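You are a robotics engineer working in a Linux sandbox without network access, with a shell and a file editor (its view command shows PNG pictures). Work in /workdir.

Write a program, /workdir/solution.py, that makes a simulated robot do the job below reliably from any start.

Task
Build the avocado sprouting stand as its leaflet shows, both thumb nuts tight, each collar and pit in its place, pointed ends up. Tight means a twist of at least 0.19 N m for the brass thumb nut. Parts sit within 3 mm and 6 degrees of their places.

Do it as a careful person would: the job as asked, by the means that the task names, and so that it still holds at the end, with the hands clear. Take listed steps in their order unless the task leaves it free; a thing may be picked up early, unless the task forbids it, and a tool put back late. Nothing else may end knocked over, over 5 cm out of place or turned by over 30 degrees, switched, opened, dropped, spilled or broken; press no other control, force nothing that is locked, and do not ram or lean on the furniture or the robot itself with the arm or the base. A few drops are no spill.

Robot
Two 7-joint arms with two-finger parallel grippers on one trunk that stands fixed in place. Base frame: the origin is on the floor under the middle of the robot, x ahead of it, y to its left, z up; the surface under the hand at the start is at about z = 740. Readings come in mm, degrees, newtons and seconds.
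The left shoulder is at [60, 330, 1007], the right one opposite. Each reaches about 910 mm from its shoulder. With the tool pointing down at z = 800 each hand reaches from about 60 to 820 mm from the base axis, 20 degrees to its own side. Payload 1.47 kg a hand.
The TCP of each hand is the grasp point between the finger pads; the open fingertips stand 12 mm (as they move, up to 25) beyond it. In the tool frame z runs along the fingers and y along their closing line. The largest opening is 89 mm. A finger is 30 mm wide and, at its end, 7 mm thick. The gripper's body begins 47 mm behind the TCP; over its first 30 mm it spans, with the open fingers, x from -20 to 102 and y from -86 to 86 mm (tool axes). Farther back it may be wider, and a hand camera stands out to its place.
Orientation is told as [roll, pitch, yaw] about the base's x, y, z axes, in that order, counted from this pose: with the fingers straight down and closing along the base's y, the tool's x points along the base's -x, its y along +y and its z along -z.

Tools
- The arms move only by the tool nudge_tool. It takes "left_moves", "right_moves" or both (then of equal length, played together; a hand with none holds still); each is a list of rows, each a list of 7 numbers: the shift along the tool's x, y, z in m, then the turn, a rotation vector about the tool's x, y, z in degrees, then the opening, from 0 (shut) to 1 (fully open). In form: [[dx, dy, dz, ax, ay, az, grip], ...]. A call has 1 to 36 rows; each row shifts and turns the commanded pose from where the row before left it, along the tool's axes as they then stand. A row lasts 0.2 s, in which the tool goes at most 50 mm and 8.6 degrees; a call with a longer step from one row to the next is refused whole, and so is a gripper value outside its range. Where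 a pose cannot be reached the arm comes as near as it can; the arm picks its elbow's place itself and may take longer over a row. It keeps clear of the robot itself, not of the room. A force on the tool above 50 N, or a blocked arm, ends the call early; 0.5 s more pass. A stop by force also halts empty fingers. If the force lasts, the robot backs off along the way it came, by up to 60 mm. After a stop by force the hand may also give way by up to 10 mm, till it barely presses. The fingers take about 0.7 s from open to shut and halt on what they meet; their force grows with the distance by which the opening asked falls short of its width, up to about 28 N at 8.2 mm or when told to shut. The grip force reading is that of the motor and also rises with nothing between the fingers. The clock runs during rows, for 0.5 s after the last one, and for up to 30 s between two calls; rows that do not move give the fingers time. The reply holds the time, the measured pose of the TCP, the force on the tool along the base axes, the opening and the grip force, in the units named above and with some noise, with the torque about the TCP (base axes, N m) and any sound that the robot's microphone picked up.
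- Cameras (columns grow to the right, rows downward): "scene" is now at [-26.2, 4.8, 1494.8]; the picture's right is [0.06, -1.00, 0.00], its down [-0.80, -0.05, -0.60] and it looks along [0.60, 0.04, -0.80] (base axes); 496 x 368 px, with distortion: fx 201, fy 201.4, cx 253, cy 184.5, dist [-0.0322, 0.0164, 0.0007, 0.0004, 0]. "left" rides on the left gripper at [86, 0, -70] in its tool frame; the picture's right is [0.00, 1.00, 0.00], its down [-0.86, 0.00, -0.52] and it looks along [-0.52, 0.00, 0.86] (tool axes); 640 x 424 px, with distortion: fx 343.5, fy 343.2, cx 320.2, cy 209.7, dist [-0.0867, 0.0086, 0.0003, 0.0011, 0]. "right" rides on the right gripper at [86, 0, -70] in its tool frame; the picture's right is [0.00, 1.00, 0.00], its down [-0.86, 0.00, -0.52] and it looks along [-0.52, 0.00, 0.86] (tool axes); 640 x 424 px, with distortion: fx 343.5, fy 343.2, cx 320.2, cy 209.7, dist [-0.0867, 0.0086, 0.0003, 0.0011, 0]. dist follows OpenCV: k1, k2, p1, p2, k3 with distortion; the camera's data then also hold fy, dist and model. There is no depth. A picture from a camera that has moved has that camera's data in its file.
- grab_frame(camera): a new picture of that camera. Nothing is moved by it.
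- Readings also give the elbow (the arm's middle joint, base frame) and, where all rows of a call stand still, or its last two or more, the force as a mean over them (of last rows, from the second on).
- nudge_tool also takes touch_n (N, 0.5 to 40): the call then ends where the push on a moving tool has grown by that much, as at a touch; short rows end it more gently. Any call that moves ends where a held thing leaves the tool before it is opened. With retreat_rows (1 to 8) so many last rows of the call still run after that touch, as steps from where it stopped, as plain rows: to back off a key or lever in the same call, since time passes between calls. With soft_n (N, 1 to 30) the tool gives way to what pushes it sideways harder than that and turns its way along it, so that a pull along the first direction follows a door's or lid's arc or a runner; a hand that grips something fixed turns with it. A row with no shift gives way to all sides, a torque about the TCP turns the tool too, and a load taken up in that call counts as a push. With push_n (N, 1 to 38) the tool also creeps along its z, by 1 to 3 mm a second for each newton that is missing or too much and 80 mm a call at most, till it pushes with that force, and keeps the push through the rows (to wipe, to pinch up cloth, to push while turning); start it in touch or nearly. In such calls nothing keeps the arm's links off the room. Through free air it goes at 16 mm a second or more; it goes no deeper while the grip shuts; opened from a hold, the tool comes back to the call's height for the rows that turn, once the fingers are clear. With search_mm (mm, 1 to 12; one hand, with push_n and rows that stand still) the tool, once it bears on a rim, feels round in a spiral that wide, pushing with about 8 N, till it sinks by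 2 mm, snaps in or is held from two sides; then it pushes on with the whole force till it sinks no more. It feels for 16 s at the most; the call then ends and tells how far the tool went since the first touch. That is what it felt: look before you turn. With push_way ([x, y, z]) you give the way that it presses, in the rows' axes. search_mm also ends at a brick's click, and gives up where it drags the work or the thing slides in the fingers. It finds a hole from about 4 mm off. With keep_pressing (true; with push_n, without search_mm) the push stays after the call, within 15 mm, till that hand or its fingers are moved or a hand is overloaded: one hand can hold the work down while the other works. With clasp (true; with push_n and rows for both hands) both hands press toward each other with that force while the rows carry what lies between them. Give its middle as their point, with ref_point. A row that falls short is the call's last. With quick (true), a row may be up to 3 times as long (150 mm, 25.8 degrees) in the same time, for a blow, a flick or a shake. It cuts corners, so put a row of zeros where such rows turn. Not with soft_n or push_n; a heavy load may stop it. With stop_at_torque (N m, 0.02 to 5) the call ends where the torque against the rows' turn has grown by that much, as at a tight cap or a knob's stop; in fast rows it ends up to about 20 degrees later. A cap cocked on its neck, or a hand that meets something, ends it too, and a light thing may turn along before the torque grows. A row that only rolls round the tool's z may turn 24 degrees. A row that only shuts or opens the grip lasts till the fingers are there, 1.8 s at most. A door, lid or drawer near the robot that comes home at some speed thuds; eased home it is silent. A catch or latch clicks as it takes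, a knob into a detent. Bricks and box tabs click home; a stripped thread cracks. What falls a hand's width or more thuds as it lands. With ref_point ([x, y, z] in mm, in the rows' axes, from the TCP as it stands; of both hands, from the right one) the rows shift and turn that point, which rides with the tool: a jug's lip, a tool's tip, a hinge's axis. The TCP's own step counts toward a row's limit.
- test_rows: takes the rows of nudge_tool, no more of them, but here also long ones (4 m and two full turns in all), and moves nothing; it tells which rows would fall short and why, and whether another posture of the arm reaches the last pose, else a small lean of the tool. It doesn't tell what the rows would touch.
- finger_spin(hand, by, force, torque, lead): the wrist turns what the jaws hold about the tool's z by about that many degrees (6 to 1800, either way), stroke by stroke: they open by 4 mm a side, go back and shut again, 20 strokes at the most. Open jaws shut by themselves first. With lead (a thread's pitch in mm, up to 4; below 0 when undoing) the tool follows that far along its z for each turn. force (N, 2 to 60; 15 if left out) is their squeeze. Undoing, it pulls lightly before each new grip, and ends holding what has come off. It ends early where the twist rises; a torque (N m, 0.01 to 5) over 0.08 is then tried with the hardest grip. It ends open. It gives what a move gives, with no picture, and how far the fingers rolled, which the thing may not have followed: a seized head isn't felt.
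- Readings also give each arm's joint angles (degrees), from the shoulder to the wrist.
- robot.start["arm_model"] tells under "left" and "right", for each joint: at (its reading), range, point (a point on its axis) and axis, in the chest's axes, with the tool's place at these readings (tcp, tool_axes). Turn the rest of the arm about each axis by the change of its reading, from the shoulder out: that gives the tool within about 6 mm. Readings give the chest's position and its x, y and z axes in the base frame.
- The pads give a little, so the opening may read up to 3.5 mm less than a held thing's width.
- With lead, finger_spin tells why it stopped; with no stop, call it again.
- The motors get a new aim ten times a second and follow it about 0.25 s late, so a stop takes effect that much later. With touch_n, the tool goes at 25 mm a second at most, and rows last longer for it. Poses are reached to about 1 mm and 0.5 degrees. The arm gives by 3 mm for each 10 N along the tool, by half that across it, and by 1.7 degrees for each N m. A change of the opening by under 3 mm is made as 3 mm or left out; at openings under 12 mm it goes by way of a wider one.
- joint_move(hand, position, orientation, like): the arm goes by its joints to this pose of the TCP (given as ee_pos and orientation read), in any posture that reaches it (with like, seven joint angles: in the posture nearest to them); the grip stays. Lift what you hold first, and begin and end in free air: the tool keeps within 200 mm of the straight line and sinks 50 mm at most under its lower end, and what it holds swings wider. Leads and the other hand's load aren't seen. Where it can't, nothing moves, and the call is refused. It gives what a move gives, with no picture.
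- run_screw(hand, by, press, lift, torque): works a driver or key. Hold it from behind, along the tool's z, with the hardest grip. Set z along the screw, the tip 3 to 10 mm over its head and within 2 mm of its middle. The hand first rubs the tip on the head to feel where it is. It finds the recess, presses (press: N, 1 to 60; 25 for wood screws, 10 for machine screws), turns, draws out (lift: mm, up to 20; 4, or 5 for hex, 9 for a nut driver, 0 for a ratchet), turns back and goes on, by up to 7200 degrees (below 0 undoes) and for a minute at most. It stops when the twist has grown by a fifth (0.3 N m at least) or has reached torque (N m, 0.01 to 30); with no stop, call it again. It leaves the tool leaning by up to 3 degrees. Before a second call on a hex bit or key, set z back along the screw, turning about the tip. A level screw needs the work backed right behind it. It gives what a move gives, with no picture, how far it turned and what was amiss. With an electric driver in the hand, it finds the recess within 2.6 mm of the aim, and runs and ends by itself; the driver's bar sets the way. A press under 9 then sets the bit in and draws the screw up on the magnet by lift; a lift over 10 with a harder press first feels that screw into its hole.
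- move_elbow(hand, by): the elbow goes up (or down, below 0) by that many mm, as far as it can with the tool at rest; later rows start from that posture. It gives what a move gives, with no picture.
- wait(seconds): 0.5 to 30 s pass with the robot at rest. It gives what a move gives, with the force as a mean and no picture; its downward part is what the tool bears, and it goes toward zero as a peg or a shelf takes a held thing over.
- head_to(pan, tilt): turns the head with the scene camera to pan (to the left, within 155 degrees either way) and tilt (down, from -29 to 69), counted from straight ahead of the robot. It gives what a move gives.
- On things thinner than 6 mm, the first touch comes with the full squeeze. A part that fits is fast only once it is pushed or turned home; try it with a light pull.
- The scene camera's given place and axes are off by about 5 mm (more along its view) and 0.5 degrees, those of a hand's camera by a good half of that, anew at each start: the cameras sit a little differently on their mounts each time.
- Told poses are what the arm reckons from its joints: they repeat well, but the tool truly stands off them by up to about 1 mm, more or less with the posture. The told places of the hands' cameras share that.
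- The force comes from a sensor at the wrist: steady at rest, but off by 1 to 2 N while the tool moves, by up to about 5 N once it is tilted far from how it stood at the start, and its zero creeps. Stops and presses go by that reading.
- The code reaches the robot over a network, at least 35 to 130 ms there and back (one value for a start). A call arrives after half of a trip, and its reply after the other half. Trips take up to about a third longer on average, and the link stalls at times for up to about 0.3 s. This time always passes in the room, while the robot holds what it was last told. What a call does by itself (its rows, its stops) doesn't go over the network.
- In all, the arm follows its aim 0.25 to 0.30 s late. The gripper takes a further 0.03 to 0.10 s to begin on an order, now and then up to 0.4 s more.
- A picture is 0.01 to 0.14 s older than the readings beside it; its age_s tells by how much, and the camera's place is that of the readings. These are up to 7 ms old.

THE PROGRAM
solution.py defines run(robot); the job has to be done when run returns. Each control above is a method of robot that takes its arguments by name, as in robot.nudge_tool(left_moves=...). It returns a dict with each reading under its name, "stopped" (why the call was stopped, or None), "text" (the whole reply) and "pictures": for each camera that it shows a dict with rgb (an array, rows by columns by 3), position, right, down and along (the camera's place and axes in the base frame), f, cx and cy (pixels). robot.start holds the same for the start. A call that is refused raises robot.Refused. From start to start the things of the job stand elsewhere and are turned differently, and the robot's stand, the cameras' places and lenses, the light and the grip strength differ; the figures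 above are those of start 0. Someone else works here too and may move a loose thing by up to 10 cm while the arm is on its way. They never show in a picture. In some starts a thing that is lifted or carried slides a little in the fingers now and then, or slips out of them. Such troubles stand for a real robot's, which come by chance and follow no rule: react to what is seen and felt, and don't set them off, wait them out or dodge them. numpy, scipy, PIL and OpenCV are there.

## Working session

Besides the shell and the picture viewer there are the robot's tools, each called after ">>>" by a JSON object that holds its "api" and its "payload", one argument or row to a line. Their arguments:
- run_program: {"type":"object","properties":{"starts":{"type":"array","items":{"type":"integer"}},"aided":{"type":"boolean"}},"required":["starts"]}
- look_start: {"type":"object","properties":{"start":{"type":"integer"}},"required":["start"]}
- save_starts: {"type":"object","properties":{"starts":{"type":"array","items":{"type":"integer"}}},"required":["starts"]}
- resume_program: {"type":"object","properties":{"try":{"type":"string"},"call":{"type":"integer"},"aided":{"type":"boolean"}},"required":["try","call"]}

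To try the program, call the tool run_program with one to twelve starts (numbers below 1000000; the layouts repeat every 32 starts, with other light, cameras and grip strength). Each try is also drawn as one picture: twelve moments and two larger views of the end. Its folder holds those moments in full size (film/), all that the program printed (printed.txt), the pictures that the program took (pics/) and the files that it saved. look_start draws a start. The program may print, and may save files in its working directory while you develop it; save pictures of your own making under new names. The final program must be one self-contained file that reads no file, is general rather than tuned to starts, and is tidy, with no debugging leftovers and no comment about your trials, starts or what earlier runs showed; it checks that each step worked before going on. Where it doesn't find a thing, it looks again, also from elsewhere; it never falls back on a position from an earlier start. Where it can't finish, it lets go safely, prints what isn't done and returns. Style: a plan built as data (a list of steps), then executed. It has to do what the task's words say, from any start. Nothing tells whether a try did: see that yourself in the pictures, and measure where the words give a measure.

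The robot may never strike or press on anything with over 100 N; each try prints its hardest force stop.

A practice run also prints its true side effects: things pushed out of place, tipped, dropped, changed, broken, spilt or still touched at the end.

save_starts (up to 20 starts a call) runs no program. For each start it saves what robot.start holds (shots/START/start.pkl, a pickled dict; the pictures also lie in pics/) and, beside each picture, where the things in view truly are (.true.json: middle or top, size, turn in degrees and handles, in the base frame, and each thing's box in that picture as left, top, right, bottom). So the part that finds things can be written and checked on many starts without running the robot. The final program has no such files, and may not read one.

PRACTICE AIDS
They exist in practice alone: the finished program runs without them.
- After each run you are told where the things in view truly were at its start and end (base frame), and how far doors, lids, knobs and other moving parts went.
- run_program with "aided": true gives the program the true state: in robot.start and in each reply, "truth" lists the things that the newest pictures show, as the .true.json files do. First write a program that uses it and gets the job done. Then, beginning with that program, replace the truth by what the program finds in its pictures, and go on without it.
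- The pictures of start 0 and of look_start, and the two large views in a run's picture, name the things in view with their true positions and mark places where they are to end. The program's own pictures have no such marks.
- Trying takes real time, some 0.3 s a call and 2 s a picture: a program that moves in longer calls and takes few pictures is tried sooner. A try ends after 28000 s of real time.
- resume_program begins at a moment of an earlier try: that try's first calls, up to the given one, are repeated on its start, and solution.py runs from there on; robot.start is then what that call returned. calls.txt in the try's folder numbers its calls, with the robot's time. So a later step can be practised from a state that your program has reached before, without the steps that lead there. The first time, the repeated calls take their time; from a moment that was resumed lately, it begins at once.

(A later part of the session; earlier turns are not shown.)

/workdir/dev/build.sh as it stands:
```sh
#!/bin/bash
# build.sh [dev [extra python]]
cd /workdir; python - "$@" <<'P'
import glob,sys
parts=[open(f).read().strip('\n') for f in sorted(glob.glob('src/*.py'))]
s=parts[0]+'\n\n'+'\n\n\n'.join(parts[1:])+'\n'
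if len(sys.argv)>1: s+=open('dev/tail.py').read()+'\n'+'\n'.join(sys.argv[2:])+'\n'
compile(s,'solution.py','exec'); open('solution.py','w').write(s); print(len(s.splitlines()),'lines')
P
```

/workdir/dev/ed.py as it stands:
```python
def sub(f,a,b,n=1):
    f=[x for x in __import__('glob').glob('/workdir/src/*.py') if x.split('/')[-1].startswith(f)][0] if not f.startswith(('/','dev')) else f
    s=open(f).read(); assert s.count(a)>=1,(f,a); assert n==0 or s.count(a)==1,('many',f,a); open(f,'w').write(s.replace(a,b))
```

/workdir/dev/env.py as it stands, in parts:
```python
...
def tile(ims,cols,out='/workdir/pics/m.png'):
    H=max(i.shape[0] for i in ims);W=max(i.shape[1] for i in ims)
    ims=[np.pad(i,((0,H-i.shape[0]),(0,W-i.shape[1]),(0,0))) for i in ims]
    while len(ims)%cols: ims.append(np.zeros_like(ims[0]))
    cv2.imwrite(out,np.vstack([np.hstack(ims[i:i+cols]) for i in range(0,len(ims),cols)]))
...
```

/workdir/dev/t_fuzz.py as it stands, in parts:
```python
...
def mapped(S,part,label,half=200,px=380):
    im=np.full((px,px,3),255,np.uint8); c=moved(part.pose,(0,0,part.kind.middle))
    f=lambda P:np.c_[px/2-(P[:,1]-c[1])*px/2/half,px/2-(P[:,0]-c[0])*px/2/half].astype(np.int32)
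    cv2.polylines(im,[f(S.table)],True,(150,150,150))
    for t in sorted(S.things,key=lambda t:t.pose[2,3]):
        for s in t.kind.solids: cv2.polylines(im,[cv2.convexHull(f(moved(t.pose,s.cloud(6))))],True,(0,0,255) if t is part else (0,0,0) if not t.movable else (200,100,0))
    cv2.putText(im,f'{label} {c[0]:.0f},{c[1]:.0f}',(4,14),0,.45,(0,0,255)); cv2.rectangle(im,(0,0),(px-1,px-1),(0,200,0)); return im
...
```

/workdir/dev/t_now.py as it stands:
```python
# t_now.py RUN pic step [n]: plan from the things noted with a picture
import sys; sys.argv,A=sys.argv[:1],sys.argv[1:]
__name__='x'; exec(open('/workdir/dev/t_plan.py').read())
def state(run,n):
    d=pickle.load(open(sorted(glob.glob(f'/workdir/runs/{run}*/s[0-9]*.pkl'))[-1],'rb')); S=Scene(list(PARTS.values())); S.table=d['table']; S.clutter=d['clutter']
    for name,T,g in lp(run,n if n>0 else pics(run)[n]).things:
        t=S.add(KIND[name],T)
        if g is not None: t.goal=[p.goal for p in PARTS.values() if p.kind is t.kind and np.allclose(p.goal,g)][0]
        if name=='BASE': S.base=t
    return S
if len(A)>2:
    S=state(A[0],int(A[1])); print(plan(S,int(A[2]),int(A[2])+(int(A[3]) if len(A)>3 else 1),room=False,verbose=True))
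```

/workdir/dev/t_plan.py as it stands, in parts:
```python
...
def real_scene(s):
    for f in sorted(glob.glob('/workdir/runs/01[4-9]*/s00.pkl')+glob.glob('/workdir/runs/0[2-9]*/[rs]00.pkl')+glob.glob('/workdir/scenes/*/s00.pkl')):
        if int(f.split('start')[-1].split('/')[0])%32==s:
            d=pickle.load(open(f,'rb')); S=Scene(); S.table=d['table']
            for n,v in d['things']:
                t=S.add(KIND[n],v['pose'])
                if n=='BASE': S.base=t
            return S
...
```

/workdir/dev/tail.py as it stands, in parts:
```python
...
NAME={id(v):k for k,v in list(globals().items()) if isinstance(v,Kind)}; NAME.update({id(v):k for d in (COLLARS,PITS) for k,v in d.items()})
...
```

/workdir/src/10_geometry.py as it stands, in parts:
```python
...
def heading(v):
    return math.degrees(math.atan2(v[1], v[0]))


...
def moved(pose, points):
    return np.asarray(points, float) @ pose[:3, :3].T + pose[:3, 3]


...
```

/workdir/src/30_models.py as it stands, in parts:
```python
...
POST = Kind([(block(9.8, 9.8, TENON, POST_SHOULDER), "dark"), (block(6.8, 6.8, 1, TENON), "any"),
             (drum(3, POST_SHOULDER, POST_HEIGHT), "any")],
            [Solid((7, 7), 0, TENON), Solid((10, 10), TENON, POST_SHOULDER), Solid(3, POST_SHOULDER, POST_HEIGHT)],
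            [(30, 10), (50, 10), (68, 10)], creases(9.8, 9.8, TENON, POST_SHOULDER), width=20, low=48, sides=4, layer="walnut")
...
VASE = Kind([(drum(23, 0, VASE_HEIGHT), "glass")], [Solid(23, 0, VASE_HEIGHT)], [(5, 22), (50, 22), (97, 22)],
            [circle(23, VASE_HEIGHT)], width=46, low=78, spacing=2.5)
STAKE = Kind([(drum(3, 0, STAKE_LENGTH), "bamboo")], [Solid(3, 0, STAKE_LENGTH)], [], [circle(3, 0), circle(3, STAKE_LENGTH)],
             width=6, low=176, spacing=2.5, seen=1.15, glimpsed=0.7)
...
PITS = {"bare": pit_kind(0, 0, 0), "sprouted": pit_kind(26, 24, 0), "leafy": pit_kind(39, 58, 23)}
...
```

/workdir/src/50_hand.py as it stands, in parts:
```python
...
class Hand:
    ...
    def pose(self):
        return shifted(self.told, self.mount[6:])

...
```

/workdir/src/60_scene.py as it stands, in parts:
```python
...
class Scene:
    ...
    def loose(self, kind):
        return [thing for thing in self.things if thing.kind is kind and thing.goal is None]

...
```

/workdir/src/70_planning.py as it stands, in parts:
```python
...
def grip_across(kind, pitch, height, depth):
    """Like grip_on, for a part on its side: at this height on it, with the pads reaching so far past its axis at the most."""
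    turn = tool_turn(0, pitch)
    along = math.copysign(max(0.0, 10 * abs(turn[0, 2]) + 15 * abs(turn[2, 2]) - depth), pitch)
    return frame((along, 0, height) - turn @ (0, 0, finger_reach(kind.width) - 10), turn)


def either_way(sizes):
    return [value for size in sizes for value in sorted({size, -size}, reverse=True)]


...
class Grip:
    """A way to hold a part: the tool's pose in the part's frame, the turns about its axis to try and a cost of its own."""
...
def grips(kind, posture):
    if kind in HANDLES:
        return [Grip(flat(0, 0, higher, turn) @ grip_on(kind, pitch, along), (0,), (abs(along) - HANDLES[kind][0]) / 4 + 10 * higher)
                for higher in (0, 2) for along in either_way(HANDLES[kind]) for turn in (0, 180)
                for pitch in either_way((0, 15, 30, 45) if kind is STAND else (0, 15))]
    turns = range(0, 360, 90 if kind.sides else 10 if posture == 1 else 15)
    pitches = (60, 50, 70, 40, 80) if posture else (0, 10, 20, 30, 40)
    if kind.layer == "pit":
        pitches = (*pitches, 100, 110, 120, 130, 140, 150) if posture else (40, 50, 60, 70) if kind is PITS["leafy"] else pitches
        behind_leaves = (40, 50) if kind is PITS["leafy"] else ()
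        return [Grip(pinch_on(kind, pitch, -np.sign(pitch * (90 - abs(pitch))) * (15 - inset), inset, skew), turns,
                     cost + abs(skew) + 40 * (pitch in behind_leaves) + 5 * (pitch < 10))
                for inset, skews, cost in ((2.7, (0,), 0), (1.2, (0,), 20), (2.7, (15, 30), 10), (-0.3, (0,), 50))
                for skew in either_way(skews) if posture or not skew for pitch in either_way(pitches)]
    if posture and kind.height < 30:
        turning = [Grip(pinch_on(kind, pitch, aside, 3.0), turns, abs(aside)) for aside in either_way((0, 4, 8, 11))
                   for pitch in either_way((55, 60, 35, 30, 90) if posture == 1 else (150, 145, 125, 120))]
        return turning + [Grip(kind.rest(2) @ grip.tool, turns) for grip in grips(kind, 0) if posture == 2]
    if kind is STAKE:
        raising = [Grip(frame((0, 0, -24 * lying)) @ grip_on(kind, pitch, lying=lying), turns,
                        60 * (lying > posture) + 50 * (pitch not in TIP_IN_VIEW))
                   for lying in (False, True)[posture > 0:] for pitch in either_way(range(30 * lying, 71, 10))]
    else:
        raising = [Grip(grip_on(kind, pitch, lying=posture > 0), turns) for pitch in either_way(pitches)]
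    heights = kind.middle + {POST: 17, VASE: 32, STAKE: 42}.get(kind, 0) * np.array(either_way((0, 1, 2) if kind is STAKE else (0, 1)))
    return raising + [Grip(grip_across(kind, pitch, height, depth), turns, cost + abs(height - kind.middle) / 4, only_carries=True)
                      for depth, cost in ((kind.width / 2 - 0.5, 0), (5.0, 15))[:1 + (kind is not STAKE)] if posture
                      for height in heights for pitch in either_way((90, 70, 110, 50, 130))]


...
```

```bash
cd /workdir && cat src/75_looking.py src/50_hand.py
```

```text
# ---------------------------------------------------------------- getting about and looking

SIDE_VIEWS = (-110, 110)


class Lookout:
    """Moves the hands over the table and keeps the scene up to date with their cameras."""

    def __init__(self, robot, places):
        self.link = Link(robot)
        self.hands = [Hand(self.link, "left", 1), Hand(self.link, "right", -1)]
        self.scene = Scene(places)
        self.planner = Planner(self.scene, self.hands)
        self.stand_just_found = False
        self.shifts = itertools.cycle(((-40, 60), (40, -50), (0, 0), (-90, -40), (20, 110)))

    def lose(self, part, why):
        if part is self.scene.base:
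            part.doubtful = True
        else:
            self.scene.forget(part)
        return Trouble(why)

    def check_grip(self, hand, stopped=None):
        if hand.part and (hand.opening < hand.asked + 2.5 or "left the tool" in (stopped or "")):
            part, hand.part, hand.way_out = hand.part, None, UP
            part.pose = hand.pose @ hand.hold
            raise self.lose(part, "the part slipped out of the fingers")

    def travel(self, hand, goal):
        stopped = hand.play(self.planner.route(hand, goal))
        self.check_grip(hand, stopped)
        miss = as_six(inverse(goal) @ hand.pose)
        if stopped or np.linalg.norm(miss[:3]) > 6 or np.linalg.norm(miss[3:]) > 3:
            hand.strained = True
            raise Trouble(f"the {hand.name} hand did not get to its pose ({stopped or 'out of reach'})")

    def park(self, hand):
        if gap(hand.aim, hand.parking) > 20:
            self.travel(hand, hand.parking)

    def go(self, hand, goal):
        """Take a hand to a pose by a free way, with the other hand out of it."""
        self.park(self.hands[hand is self.hands[0]])
        if hand.cramped() and not hand.part:
            hand.play(self.planner.route(hand, hand.rest))
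            hand.reset()
        self.travel(hand, goal)

    def look_from(self, hand, tool):
        """A picture from this pose, or from as near as the arm and the things around allow."""
        hand.asked = FULL_OPENING
        tool = hand.within_reach(tool, 20)
        while min(self.scene.clearance(moved(tool, gripper_cloud(round(FULL_OPENING)))), self.scene.headroom(hand.forearm(tool))) < 18:
            tool = hand.within_reach(shifted(tool, 10 * UP), 20)
        self.go(hand, tool)
        return hand.picture()

    def look_around(self, hand, point, twists, pitch=0.0):
        """Pictures from several sides, with the fingers over a point."""
        ahead = heading(point - hand.shoulder) + 180
        twists = sorted(twists, reverse=hand.twist(hand.aim) > 0)
        return [self.look_from(hand, frame(point, tool_turn(ahead + twist, pitch))) for twist in twists]

    def nearer_hand(self, point):
        """The hand that is nearer to a point; one that is out of its parking place counts as a little nearer."""
        return min(self.hands, key=lambda hand: np.linalg.norm(point - hand.shoulder) - 40 * (gap(hand.aim, hand.parking) > 20))

    def look_over(self, part):
        """Pictures of a part from above and from several sides."""
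        cloud = moved(part.pose, part.kind.cloud)
        point = np.r_[cloud[:, :2].mean(0), cloud[:, 2].max() + 60]
        return self.look_around(self.nearer_hand(point), point, (-100, 0, 100))

    def look_aslant(self, pit):
        """Pictures of a seated pit from its sides, which show how it leans. The fingers stay above any leaves."""
        point = moved(pit.pose, (0, 0, PIT_BELLY)) + (135 if pit.kind is PITS["leafy"] else 50) * UP
        return self.look_around(self.nearer_hand(point), point, SIDE_VIEWS, -20)

    def overview(self, shift=(0, 0)):
        """Pictures straight down on the whole table."""
        turn = tool_turn(180, 31)
        return [self.look_from(hand, frame((x + shift[0], (y + shift[1]) * hand.side, 1150) - turn @ CAMERA_SEAT, turn))
                for hand in self.hands for x, y in ((450, 330), (740, 330), (690, 50), (450, 50))]

    def find_base(self):
        """Look over the table, from other places each time, till the stand's base shows. Gives its pose and the pictures."""
        for shift in ((0, 0), *itertools.islice(self.shifts, 3)):
            pictures = self.overview(shift)
            for pose in self.scene.chart(pictures).find_base():
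                return flat(*pose[:2, 3], TABLE, heading(pose[:, 0])), pictures
        raise Trouble("the stand's base is not in sight")

    def survey(self):
        """Find the stand's base, calibrate the cameras on it and find the parts."""
        for hand in self.hands:
            hand.set_opening(FULL_OPENING)
            hand.reset()
        base, pictures = self.find_base()
        around = [picture for hand in self.hands[::-1]
                  for picture in self.look_around(hand, np.r_[base[:2, 3], 985], (-135, -45, 45, 135))]
        base, agreement = calibrate(around + pictures[2:4] + pictures[6:8], [hand.mount for hand in self.hands], base)
        if agreement < 0.5:
            raise Trouble("the cameras' views of the base do not agree")
        for hand in self.hands:
            hand.aim = hand.pose
        for picture in pictures:
            picture.recalibrated()
        self.scene.base = self.scene.add(BASE, Views(pictures + around).facing(BASE, base))
        self.scene.take_stock(pictures + around)

    def look_for(self, kind):
        """Look over the table again if any part is missing, then closely where it was lost, and go on till one of this kind is found."""
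        mirages = []
        for part in list(self.scene.things):
            if part.doubtful and not part.lost and not self.examine(part):
                self.scene.forget(part)
        for _ in range(4):
            for part in self.scene.take_stock(self.overview(next(self.shifts)), mirages) if self.scene.incomplete() else ():
                if not self.examine(part):
                    self.scene.things.remove(part)
                    mirages.append(part)
            while self.scene.shadows:
                shadow = self.scene.shadows.pop()
                if self.scene.missing(shadow.kind) and not self.examine(self.scene.add(shadow.kind, shadow.pose, doubtful=True)):
                    self.scene.things.pop()
            if self.scene.loose(kind):
                return
        raise Trouble("the part is nowhere in sight")

    def examine(self, part):
        """Find out from close by how a part lies that may have fallen or rolled. Gives whether it is there."""
        for _ in range(2):
            before = part.pose
            pose, merit = self.scene.search(self.scene.views(self.look_over(part), part), part.kind, before)
            if merit < part.kind.seen:
                return False
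            part.pose = pose
            if gap(pose, before) < 50:
                break
        part.doubtful = False
        return True

    def look_at(self, hand, part):
        """Measure a loose part from where the hand is. Gives how far it is from where it was thought to be, or None if unseen."""
        kind, picture = self.scene.kind_of(part), hand.picture()
        leeway = 0.02 if kind is not RAIL and tilt(part.pose) < 2 else 1.5 if kind is RAIL or kind.layer == "pit" else 0.4
        pose, merit = self.scene.views([picture], part).study(kind, part.pose, (6, 6, leeway, leeway, leeway, 4))
        if merit < kind.glimpsed:
            return None
        shift = float(np.linalg.norm(moved(pose, (0, 0, kind.middle)) - moved(part.pose, (0, 0, kind.middle))))
        if shift > 5 or not picture.flat:
            self.scene.carry(part, pose)
        return shift

    def measure_stand(self, pictures):
        """Take a new measure of the stand. Gives whether the pictures show it near where it was."""
        base = self.scene.base
        pose, agreement = self.scene.views(pictures, base).measure(self.scene.kind_of(base), base.pose, (2, 2, 0.01, 0.01, 0.01, 0.8))
        if agreement > 0.5 and (gap(pose, base.pose) > 5 or not pictures[0].flat):
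            self.scene.carry(base, pose)
        return agreement > 0.5

    def find_stand(self):
        """Look for the stand after it has been shifted."""
        base = self.scene.base
        if not self.measure_stand(self.look_over(base)):
            pose, _ = self.find_base()
            self.scene.carry(base, max((pose, pose @ flat(0, 0, 0, 180)), key=lambda trial: trial[:3, 0] @ base.pose[:3, 0]))
            if not self.measure_stand(self.look_over(base)):
                raise Trouble("the stand is not in sight")
        base.doubtful, self.stand_just_found = False, True

    def measure_collar(self, pit_place, pictures):
        """The seat that a pit's collar offers, as the pictures show it."""
        collar = min((thing for thing in self.scene.things if thing.kind in COLLARS.values()),
                     key=lambda thing: gap(thing.pose, self.scene.base.pose @ pit_place))
        upright = flat(*collar.pose[:2, 3], TABLE + COLLAR_Z)
        pose, agreement = self.scene.views(pictures, collar).measure(collar.kind, upright, (1.5, 1.5, 0.02, 0.02, 0.02, 1))
        if agreement > 0.4:
            depth = unit(pictures[0].pose[:3, 2] * (1, 1, 0)) * pictures[0].flat
            collar.pose = shifted(pose, depth * (depth @ (upright - pose)[:3, 3]))
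        return frame((*collar.pose[:2, 3], TABLE + PIT_Z), self.scene.base.pose[:3, :3])

    def sits_right(self, part, pictures, lean):
        """Whether the pictures show a built-in part in its place. Its pose is noted if they show it at all."""
        self.measure_stand(pictures)
        views, middle = self.scene.views(pictures, part), (0, 0, part.kind.middle)
        goal = self.measure_collar(part.goal, pictures) if part.kind.layer == "pit" else self.scene.base.pose @ part.goal
        supposed = frame(goal[:3, 3], swing(part.pose[:3, 2], UP) @ part.pose[:3, :3])
        if part.kind.layer == "pit":
            pose, merit = views.study(part.kind, supposed, (1, 1, 1, 8, 8, 8))
        else:
            pose, merit = views.as_supposed(part.kind, supposed)
        if merit < part.kind.seen:
            return False
        part.pose = pose
        return np.linalg.norm(moved(pose, middle) - moved(goal, middle)) < 3 and tilt(pose) < lean

    def confirm(self, part, lean, hand=None):
        """Make sure that a part sits in its place, at first from where a hand is; if it doesn't, it counts as loose again."""
        pit = part.kind.layer == "pit"
        if hand and not pit and self.sits_right(part, [hand.picture()], lean):
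            return
        if self.sits_right(part, self.look_aslant(part) if pit else self.look_over(part), lean):
            return
        part.goal, part.doubtful = None, not pit or gap(part.pose, self.scene.base.pose @ part.goal) > 3 or tilt(part.pose) < lean
        raise Trouble("the part does not sit right")
# ---------------------------------------------------------------- one arm


class Hand:
    """An arm with its gripper and camera."""

    def __init__(self, link, name, side):
        self.link, self.name, self.side = link, name, side
        self.shoulder = np.array([60.0, 330.0 * side, 1007.0])
        self.mount = np.zeros(9)
        self.rest = frame((412, 330 * side, 1046), tool_turn(180, 31))
        self.parking = frame((340, 470 * side, 1070), tool_turn(180 + 20 * side, 15))
        self.seats = []
        self.aim = self.pose
        self.asked = FULL_OPENING
        self.part = None
        self.hold = None
        self.first_sight = None
        self.origin = None
        self.strained = False
        self.way_out = None

    def reading(self, name):
        return self.link.reply[f"{self.name}_{name}"]

    @property
    def told(self):
        turn = Rotation.from_euler("xyz", self.reading("orientation"), degrees=True).as_matrix()
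        return frame(self.reading("ee_pos"), turn @ TOOL_DOWN)

    @property
    def pose(self):
        return shifted(self.told, self.mount[6:])

    @property
    def opening(self):
        return float(self.reading("gripper_width"))

    @property
    def force(self):
        return np.array(self.reading("ft_force"), float)

    @property
    def joints(self):
        return np.array(self.reading("joint angles"), float)

    def pad(self):
        """The middle between the pads in the tool's frame, with y across them and z as far down as may be."""
        down = unit(-self.pose[2, :3] * (1, 0, 1))
        return frame((0, 0, finger_reach(self.opening) - 10), np.array([np.cross((0, 1, 0), down), (0, 1, 0), down]).T)

    def cramped(self):
        """Whether the elbow has wandered so far that a joint may run out of travel."""
        sideways = abs(np.prod(np.sin(np.radians(self.joints[1:3]))))
        return self.strained or sideways > 0.45 or bool((np.abs(self.joints[[0, 2, 4]]) > (100, 100, 60)).any())

    def wrist(self, tool):
        flange = tool[:3, 3] - WRIST_BACK * tool[:3, 2]
        inward = unit((self.shoulder - flange) * (1, 1, 0))
        lean = tool[:3, 2] - UP
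        return flange + WRIST_ASIDE * (inward - lean * (inward @ tool[:3, 2]) / max(1 - tool[2, 2], 0.1))

    def forearm(self, tool):
        """The wrist's pose, with x along the forearm as flat as that may lie."""
        wrist = self.wrist(tool)
        way = self.shoulder + 130 * UP - wrist
        return flat(*wrist, heading(way)) @ frame(turn=swing((1, 0, 0), (np.linalg.norm(way[:2]), 0, way[2])))

    def spare_reach(self, tool):
        return ARM_SPAN - float(np.linalg.norm(self.wrist(tool) - self.shoulder))

    def bearing(self, tool):
        return heading(tool[:3, 3] - WRIST_BACK * tool[:3, 2] - self.shoulder)

    def twist(self, tool):
        """About where the last joint stands at this pose; it ends near 175 degrees either way."""
        return wrap(tool_angles(tool[:3, :3])[0] - self.bearing(tool) - 180)

    def within_reach(self, tool, spare=8.0):
        """The pose, drawn toward the shoulder as far as the arm's length demands."""
        for _ in range(4):
            lack = spare - self.spare_reach(tool)
            if lack <= 0.2:
                break
            tool = shifted(tool, 1.05 * lack * unit((self.shoulder - self.wrist(tool)) * (1, 1, 0)))
        return tool

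    def clear_of_shoulder(self, tool):
        outward = (tool[:3, 3] - WRIST_BACK * tool[:3, 2] - self.shoulder) * (1, 1, 0)
        return shifted(tool, max(0.0, 240 - np.linalg.norm(outward)) * unit(outward))

    def leg(self, start, end, stride):
        """Like line, but drawn in wherever the wrist would swing out of the arm's reach."""
        spare = min(15.0, self.spare_reach(start), self.spare_reach(end))
        return [self.within_reach(pose, spare) for pose in self.line(start, end, stride)]

    def through(self, corners, stride=42.0):
        legs = [self.leg(a, b, stride) for a, b in zip(corners, corners[1:]) if np.abs(a - b).max() > 1e-3]
        return sum(legs, []) or corners[-1:]

    def climb(self, pose, height, spare, inward=0.0):
        """Poses from this one up to a height: at first straight, then drawn in till the arm has so much reach to spare."""
        rise = height - pose[2, 3]
        shares = np.linspace(0, 1, math.ceil(rise / 38) + 1)[1:]
        return [pose] + [self.within_reach(shifted(pose, (-inward * share ** 2, 0, rise * share)), 3 + (spare - 3) * share ** 2)
                         for share in shares]

    def line(self, start, end, stride=45.0, count=None):
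        """Poses from start to end, turning the way that the last joint allows."""
        a, b = tool_angles(start[:3, :3]), tool_angles(end[:3, :3])
        around = self.twist(end) - self.twist(start) + wrap(self.bearing(end) - self.bearing(start))
        b[0] = a[0] + (wrap(b[0] - a[0]) if abs(wrap(b[0] - a[0])) < 20 else around)
        shift = end[:3, 3] - start[:3, 3]
        count = count or math.ceil(max(1, np.linalg.norm(shift) / stride, np.linalg.norm(b - a) / 8))
        return [frame(start[:3, 3] + shift * k, tool_turn(*(a + (b - a) * k))) for k in np.arange(1, count + 1) / count]

    def rows(self, path, start=None):
        rows, last = [], self.aim if start is None else start
        grip = float(np.clip(self.asked / FULL_OPENING, 0, 1))
        for pose in path:
            step = inverse(last) @ pose
            count = math.ceil(max(np.linalg.norm(step[:3, 3]) / 49, np.linalg.norm(rotation_vector(step[:3, :3])) / 8.5, 0.5))
            for k in range(1, count + 1):
                nearer = pose if k == count else last @ frame(step[:3, 3] / (count - k + 1),
                                                              rotation(rotation_vector(step[:3, :3]) / (count - k + 1)))
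                piece = inverse(last) @ nearer
                rows.append([*map(float, piece[:3, 3] / 1000), *map(float, rotation_vector(piece[:3, :3])), grip])
                last, step = nearer, inverse(nearer) @ pose
        return rows

    def play(self, path, **options):
        """Send the tool through the poses. Gives why it was stopped, or None."""
        rows = self.rows(path)
        for first in range(0, len(rows), 36):
            stopped = self.link.call("nudge_tool", **{f"{self.name}_moves": rows[first:first + 36]}, **options)["stopped"]
            if stopped:
                break
        way = unit((path[-1] - [self.aim, *path][-2])[:3, 3]) * bool(stopped)
        reached = shifted(path[-1], way * (way @ (self.pose - path[-1])[:3, 3]))
        miss = as_six(inverse(reached) @ self.pose)
        near = np.linalg.norm(miss[:3]) < 5 and np.linalg.norm(miss[3:]) < 2
        self.aim = reached @ offset(0.4 * miss) if near else self.pose
        return stopped

    def reset(self):
        """Go to the resting pose in a posture that leaves the wrist room to turn either way."""
        self.link.call("joint_move", hand=self.name, position=self.rest[:3, 3].tolist(), orientation=[0, 31, 180],
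                       like=[0, -50, 0, 155, 0, 44, 0])
        self.aim, self.strained = self.pose, False

    def move(self, goal, stride=45.0, **options):
        return self.play(self.line(self.aim, goal, stride), **options)

    def set_opening(self, width):
        self.asked = float(np.clip(width, 0, FULL_OPENING))
        self.link.call("nudge_tool", **{f"{self.name}_moves": self.rows([self.aim] * 2)})

    def picture(self):
        data = self.link.robot.grab_frame(camera=self.name)["pictures"][self.name]
        picture = Picture(data, self.mount, self.told, self.opening)
        self.seats.append(as_six(inverse(self.told) @ picture.told))
        picture.told_tool = picture.told @ inverse(offset(np.median(self.seats, 0)))
        if self.part:
            self.part.pose = picture.tool @ self.hold
        return picture


class Link:
    """The robot, with its latest readings."""

    def __init__(self, robot):
        self.robot = robot
        self.reply = robot.start

    def call(self, control, **arguments):
        try:
            self.reply = getattr(self.robot, control)(**arguments)
        except self.robot.Refused as refusal:
            raise Trouble(f"{control} was refused: {refusal}") from refusal
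        return self.reply
```

```bash
cd /workdir && cat > /tmp/e1.py <<'EOF'
exec(open('dev/ed.py').read())
sub('70',"""    return raising + [Grip(grip_across(kind, pitch, height, depth), turns, cost + abs(height - kind.middle) / 4, only_carries=True)
                      for depth, cost in ((kind.width / 2 - 0.5, 0), (5.0, 15))[:1 + (kind is not STAKE)] if posture
                      for height in heights for pitch in either_way((90, 70, 110, 50, 130))]
""","""    depths = {kind.width / 2 - 0.5: 0, **{POST: {5.0: 15, -1.0: 25}, VASE: {5.0: 15}}.get(kind, {})}
    return raising + [Grip(grip_across(kind, pitch, height, depth), turns, cost + abs(height - kind.middle) / 4, only_carries=True)
                      for depth, cost in depths.items() if posture for height in heights for pitch in either_way((90, 70, 110, 50, 130))]
""")
EOF
python /tmp/e1.py && dev/build.sh dev && python dev/t_now.py 025_start215 -1 1 && time python dev/t_fuzz.py POST,NUT,VASE,COLLAR 0 40
```

```text
2510 lines
POST>T:l-0/0c95 POST:l-30/60c39 [2s max 1]
Still running in the background as job /tmp/bash_jobs.1000/c04a32f2fe51 (pid 6200).
```

```bash
cd /workdir; cat /tmp/bash_jobs.1000/c04a32f2fe51/stdout; top -bn1 | head -12
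```

```text
2510 lines
POST>T:l-0/0c95 POST:l-30/60c39 [2s max 1]
top - 22:59:01 up 1 day,  2:38,  0 users,  load average: 2.09, 2.03, 1.63
Tasks: 78 total, 3 running, 75 sleep, 0 d-sleep, 0 stopped, 0 zombie
%Cpu(s): 97.6 us,  0.0 sy,  0.0 ni,  0.0 id,  0.0 wa,  0.0 hi,  0.0 si,  2.4 st 
MiB Mem :   3987.2 total,   3280.5 free,    672.9 used,    315.6 buff/cache     
MiB Swap:      0.0 total,      0.0 free,      0.0 used.   3314.3 avail Mem 

  PID USER      PR  NI    VIRT    RES    SHR S  %CPU  %MEM     TIME+ COMMAND
 6213 agent     20   0  544208 112900  18952 R  97.2   2.8  19:28.60 python3.13
 6212 agent     20   0  554256 122512  18692 R  92.3   3.0  19:26.52 python3.13
  440 root      20   0   21836  15612   4916 S   4.9   0.4   9:09.82 python3.13
    1 root      10 -10   67800  15132   9936 S   0.0   0.4   5:21.71 process_a+
    2 root      20   0       0      0      0 S   0.0   0.0   0:00.01 kthreadd
```

```bash
cd /workdir && cat /tmp/bash_jobs.1000/c04a32f2fe51/stdout /tmp/bash_jobs.1000/c04a32f2fe51/stderr | cut -c1-200
```

```text
2510 lines
POST>T:l-0/0c95 POST:l-30/60c39 [2s max 1]
FAIL POST18 side [576.  26.]  [4s]
POST 39 of 40
NUT 40 of 40
VASE 40 of 40
COLLAR 40 of 40

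real	24m15.357s
user	46m52.413s
sys	0m2.843s
```

View /workdir/pics/m.png

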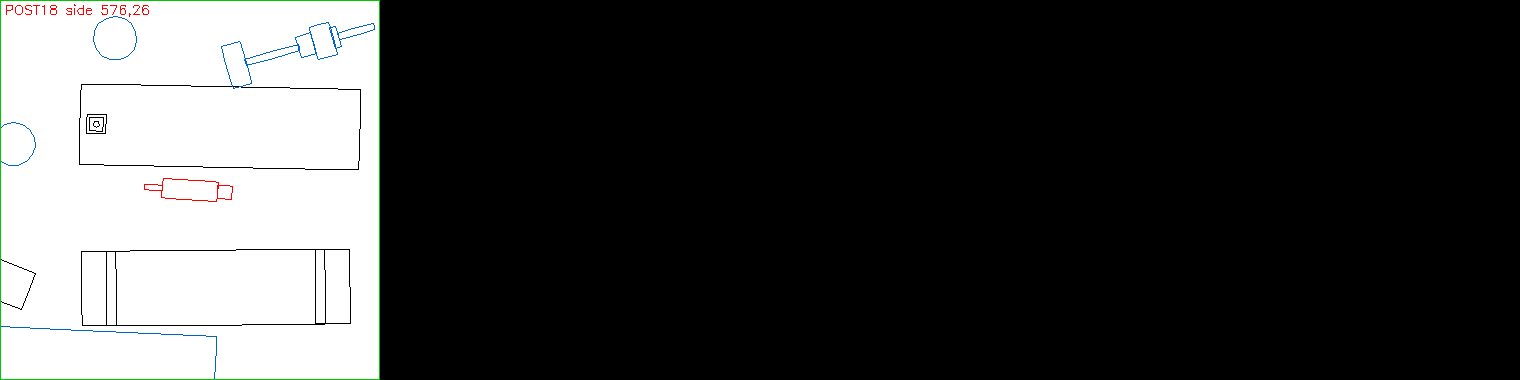

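```bash
cd /workdir && ls runs | awk -F'start' '{ if ($2%32==10) print $0 }'; ls scenes 2>/dev/null; cat > /tmp/m10.py <<'EOF'
import sys; sys.argv=sys.argv[:1]
exec(open('/workdir/dev/t_fuzz.py').read())
S=real_scene(10); p=S.loose(PITS['leafy'])[0]
print(p.pose.round(2), moved(p.pose,(0,0,17)))
for t in S.things: print(NAME[id(t.kind)], t.pose[:3,3].round(), round(heading(t.pose[:,0])))
print(S.table)
tile([mapped(S,p,'L10',half=330,px=700)],1)
EOF
python /tmp/m10.py; cp pics/m.png pics/m10.png; ls shots/10/pics
```

```text
008_start42
019x_start33
019x_start34
019x_start35
019x_start39
019x_start41
019x_start42
019x_start48
019x_start50
019x_start55
[[   0.01   -0.75    0.66  910.97]
 [   0.02    0.66    0.75 -203.09]
 [  -1.     -0.      0.02  758.02]
 [   0.      0.      0.      1.  ]] [ 922.23 -190.36  758.39]
LEAFLET [808.  38. 742.] -88
BASE [646.  41. 740.] -90
RAIL [ 430. -124.  757.] -179
POST [455. 294. 745.] -6
POST [450. 238. 745.] 84
HOLDER [452. 266. 740.] -95
RACK [ 733. -223.  741.] -88
bare [ 732. -213.  788.] -88
sprouted [ 734. -273.  788.] -88
STAKE [ 735. -308.  753.] -88
leafy [ 911. -203.  758.] 48
white [ 530. -266.  741.] 0
teal [ 868. -312.  740.] 0
yellow [ 404. -114.  740.] 0
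NUT [349. 380. 740.] 0
NUT [704. 367. 740.] 0
REST [534.  45. 741.] 87
VASE [439.  72. 740.] 0
VASE [627. 275. 740.] 0
VASE [738.  82. 740.] 0
[[1009.  645.]
 [ 997.  657.]
 [ 262.  657.]
 [ 250.  645.]
 [ 250. -105.]
 [ 262. -117.]
 [ 805. -375.]
 [ 997. -390.]
 [1009. -378.]]
000_left.json
000_left.png
000_left.true.json
000_right.json
000_right.png
000_right.true.json
000_scene.json
000_scene.png
000_scene.true.json
```

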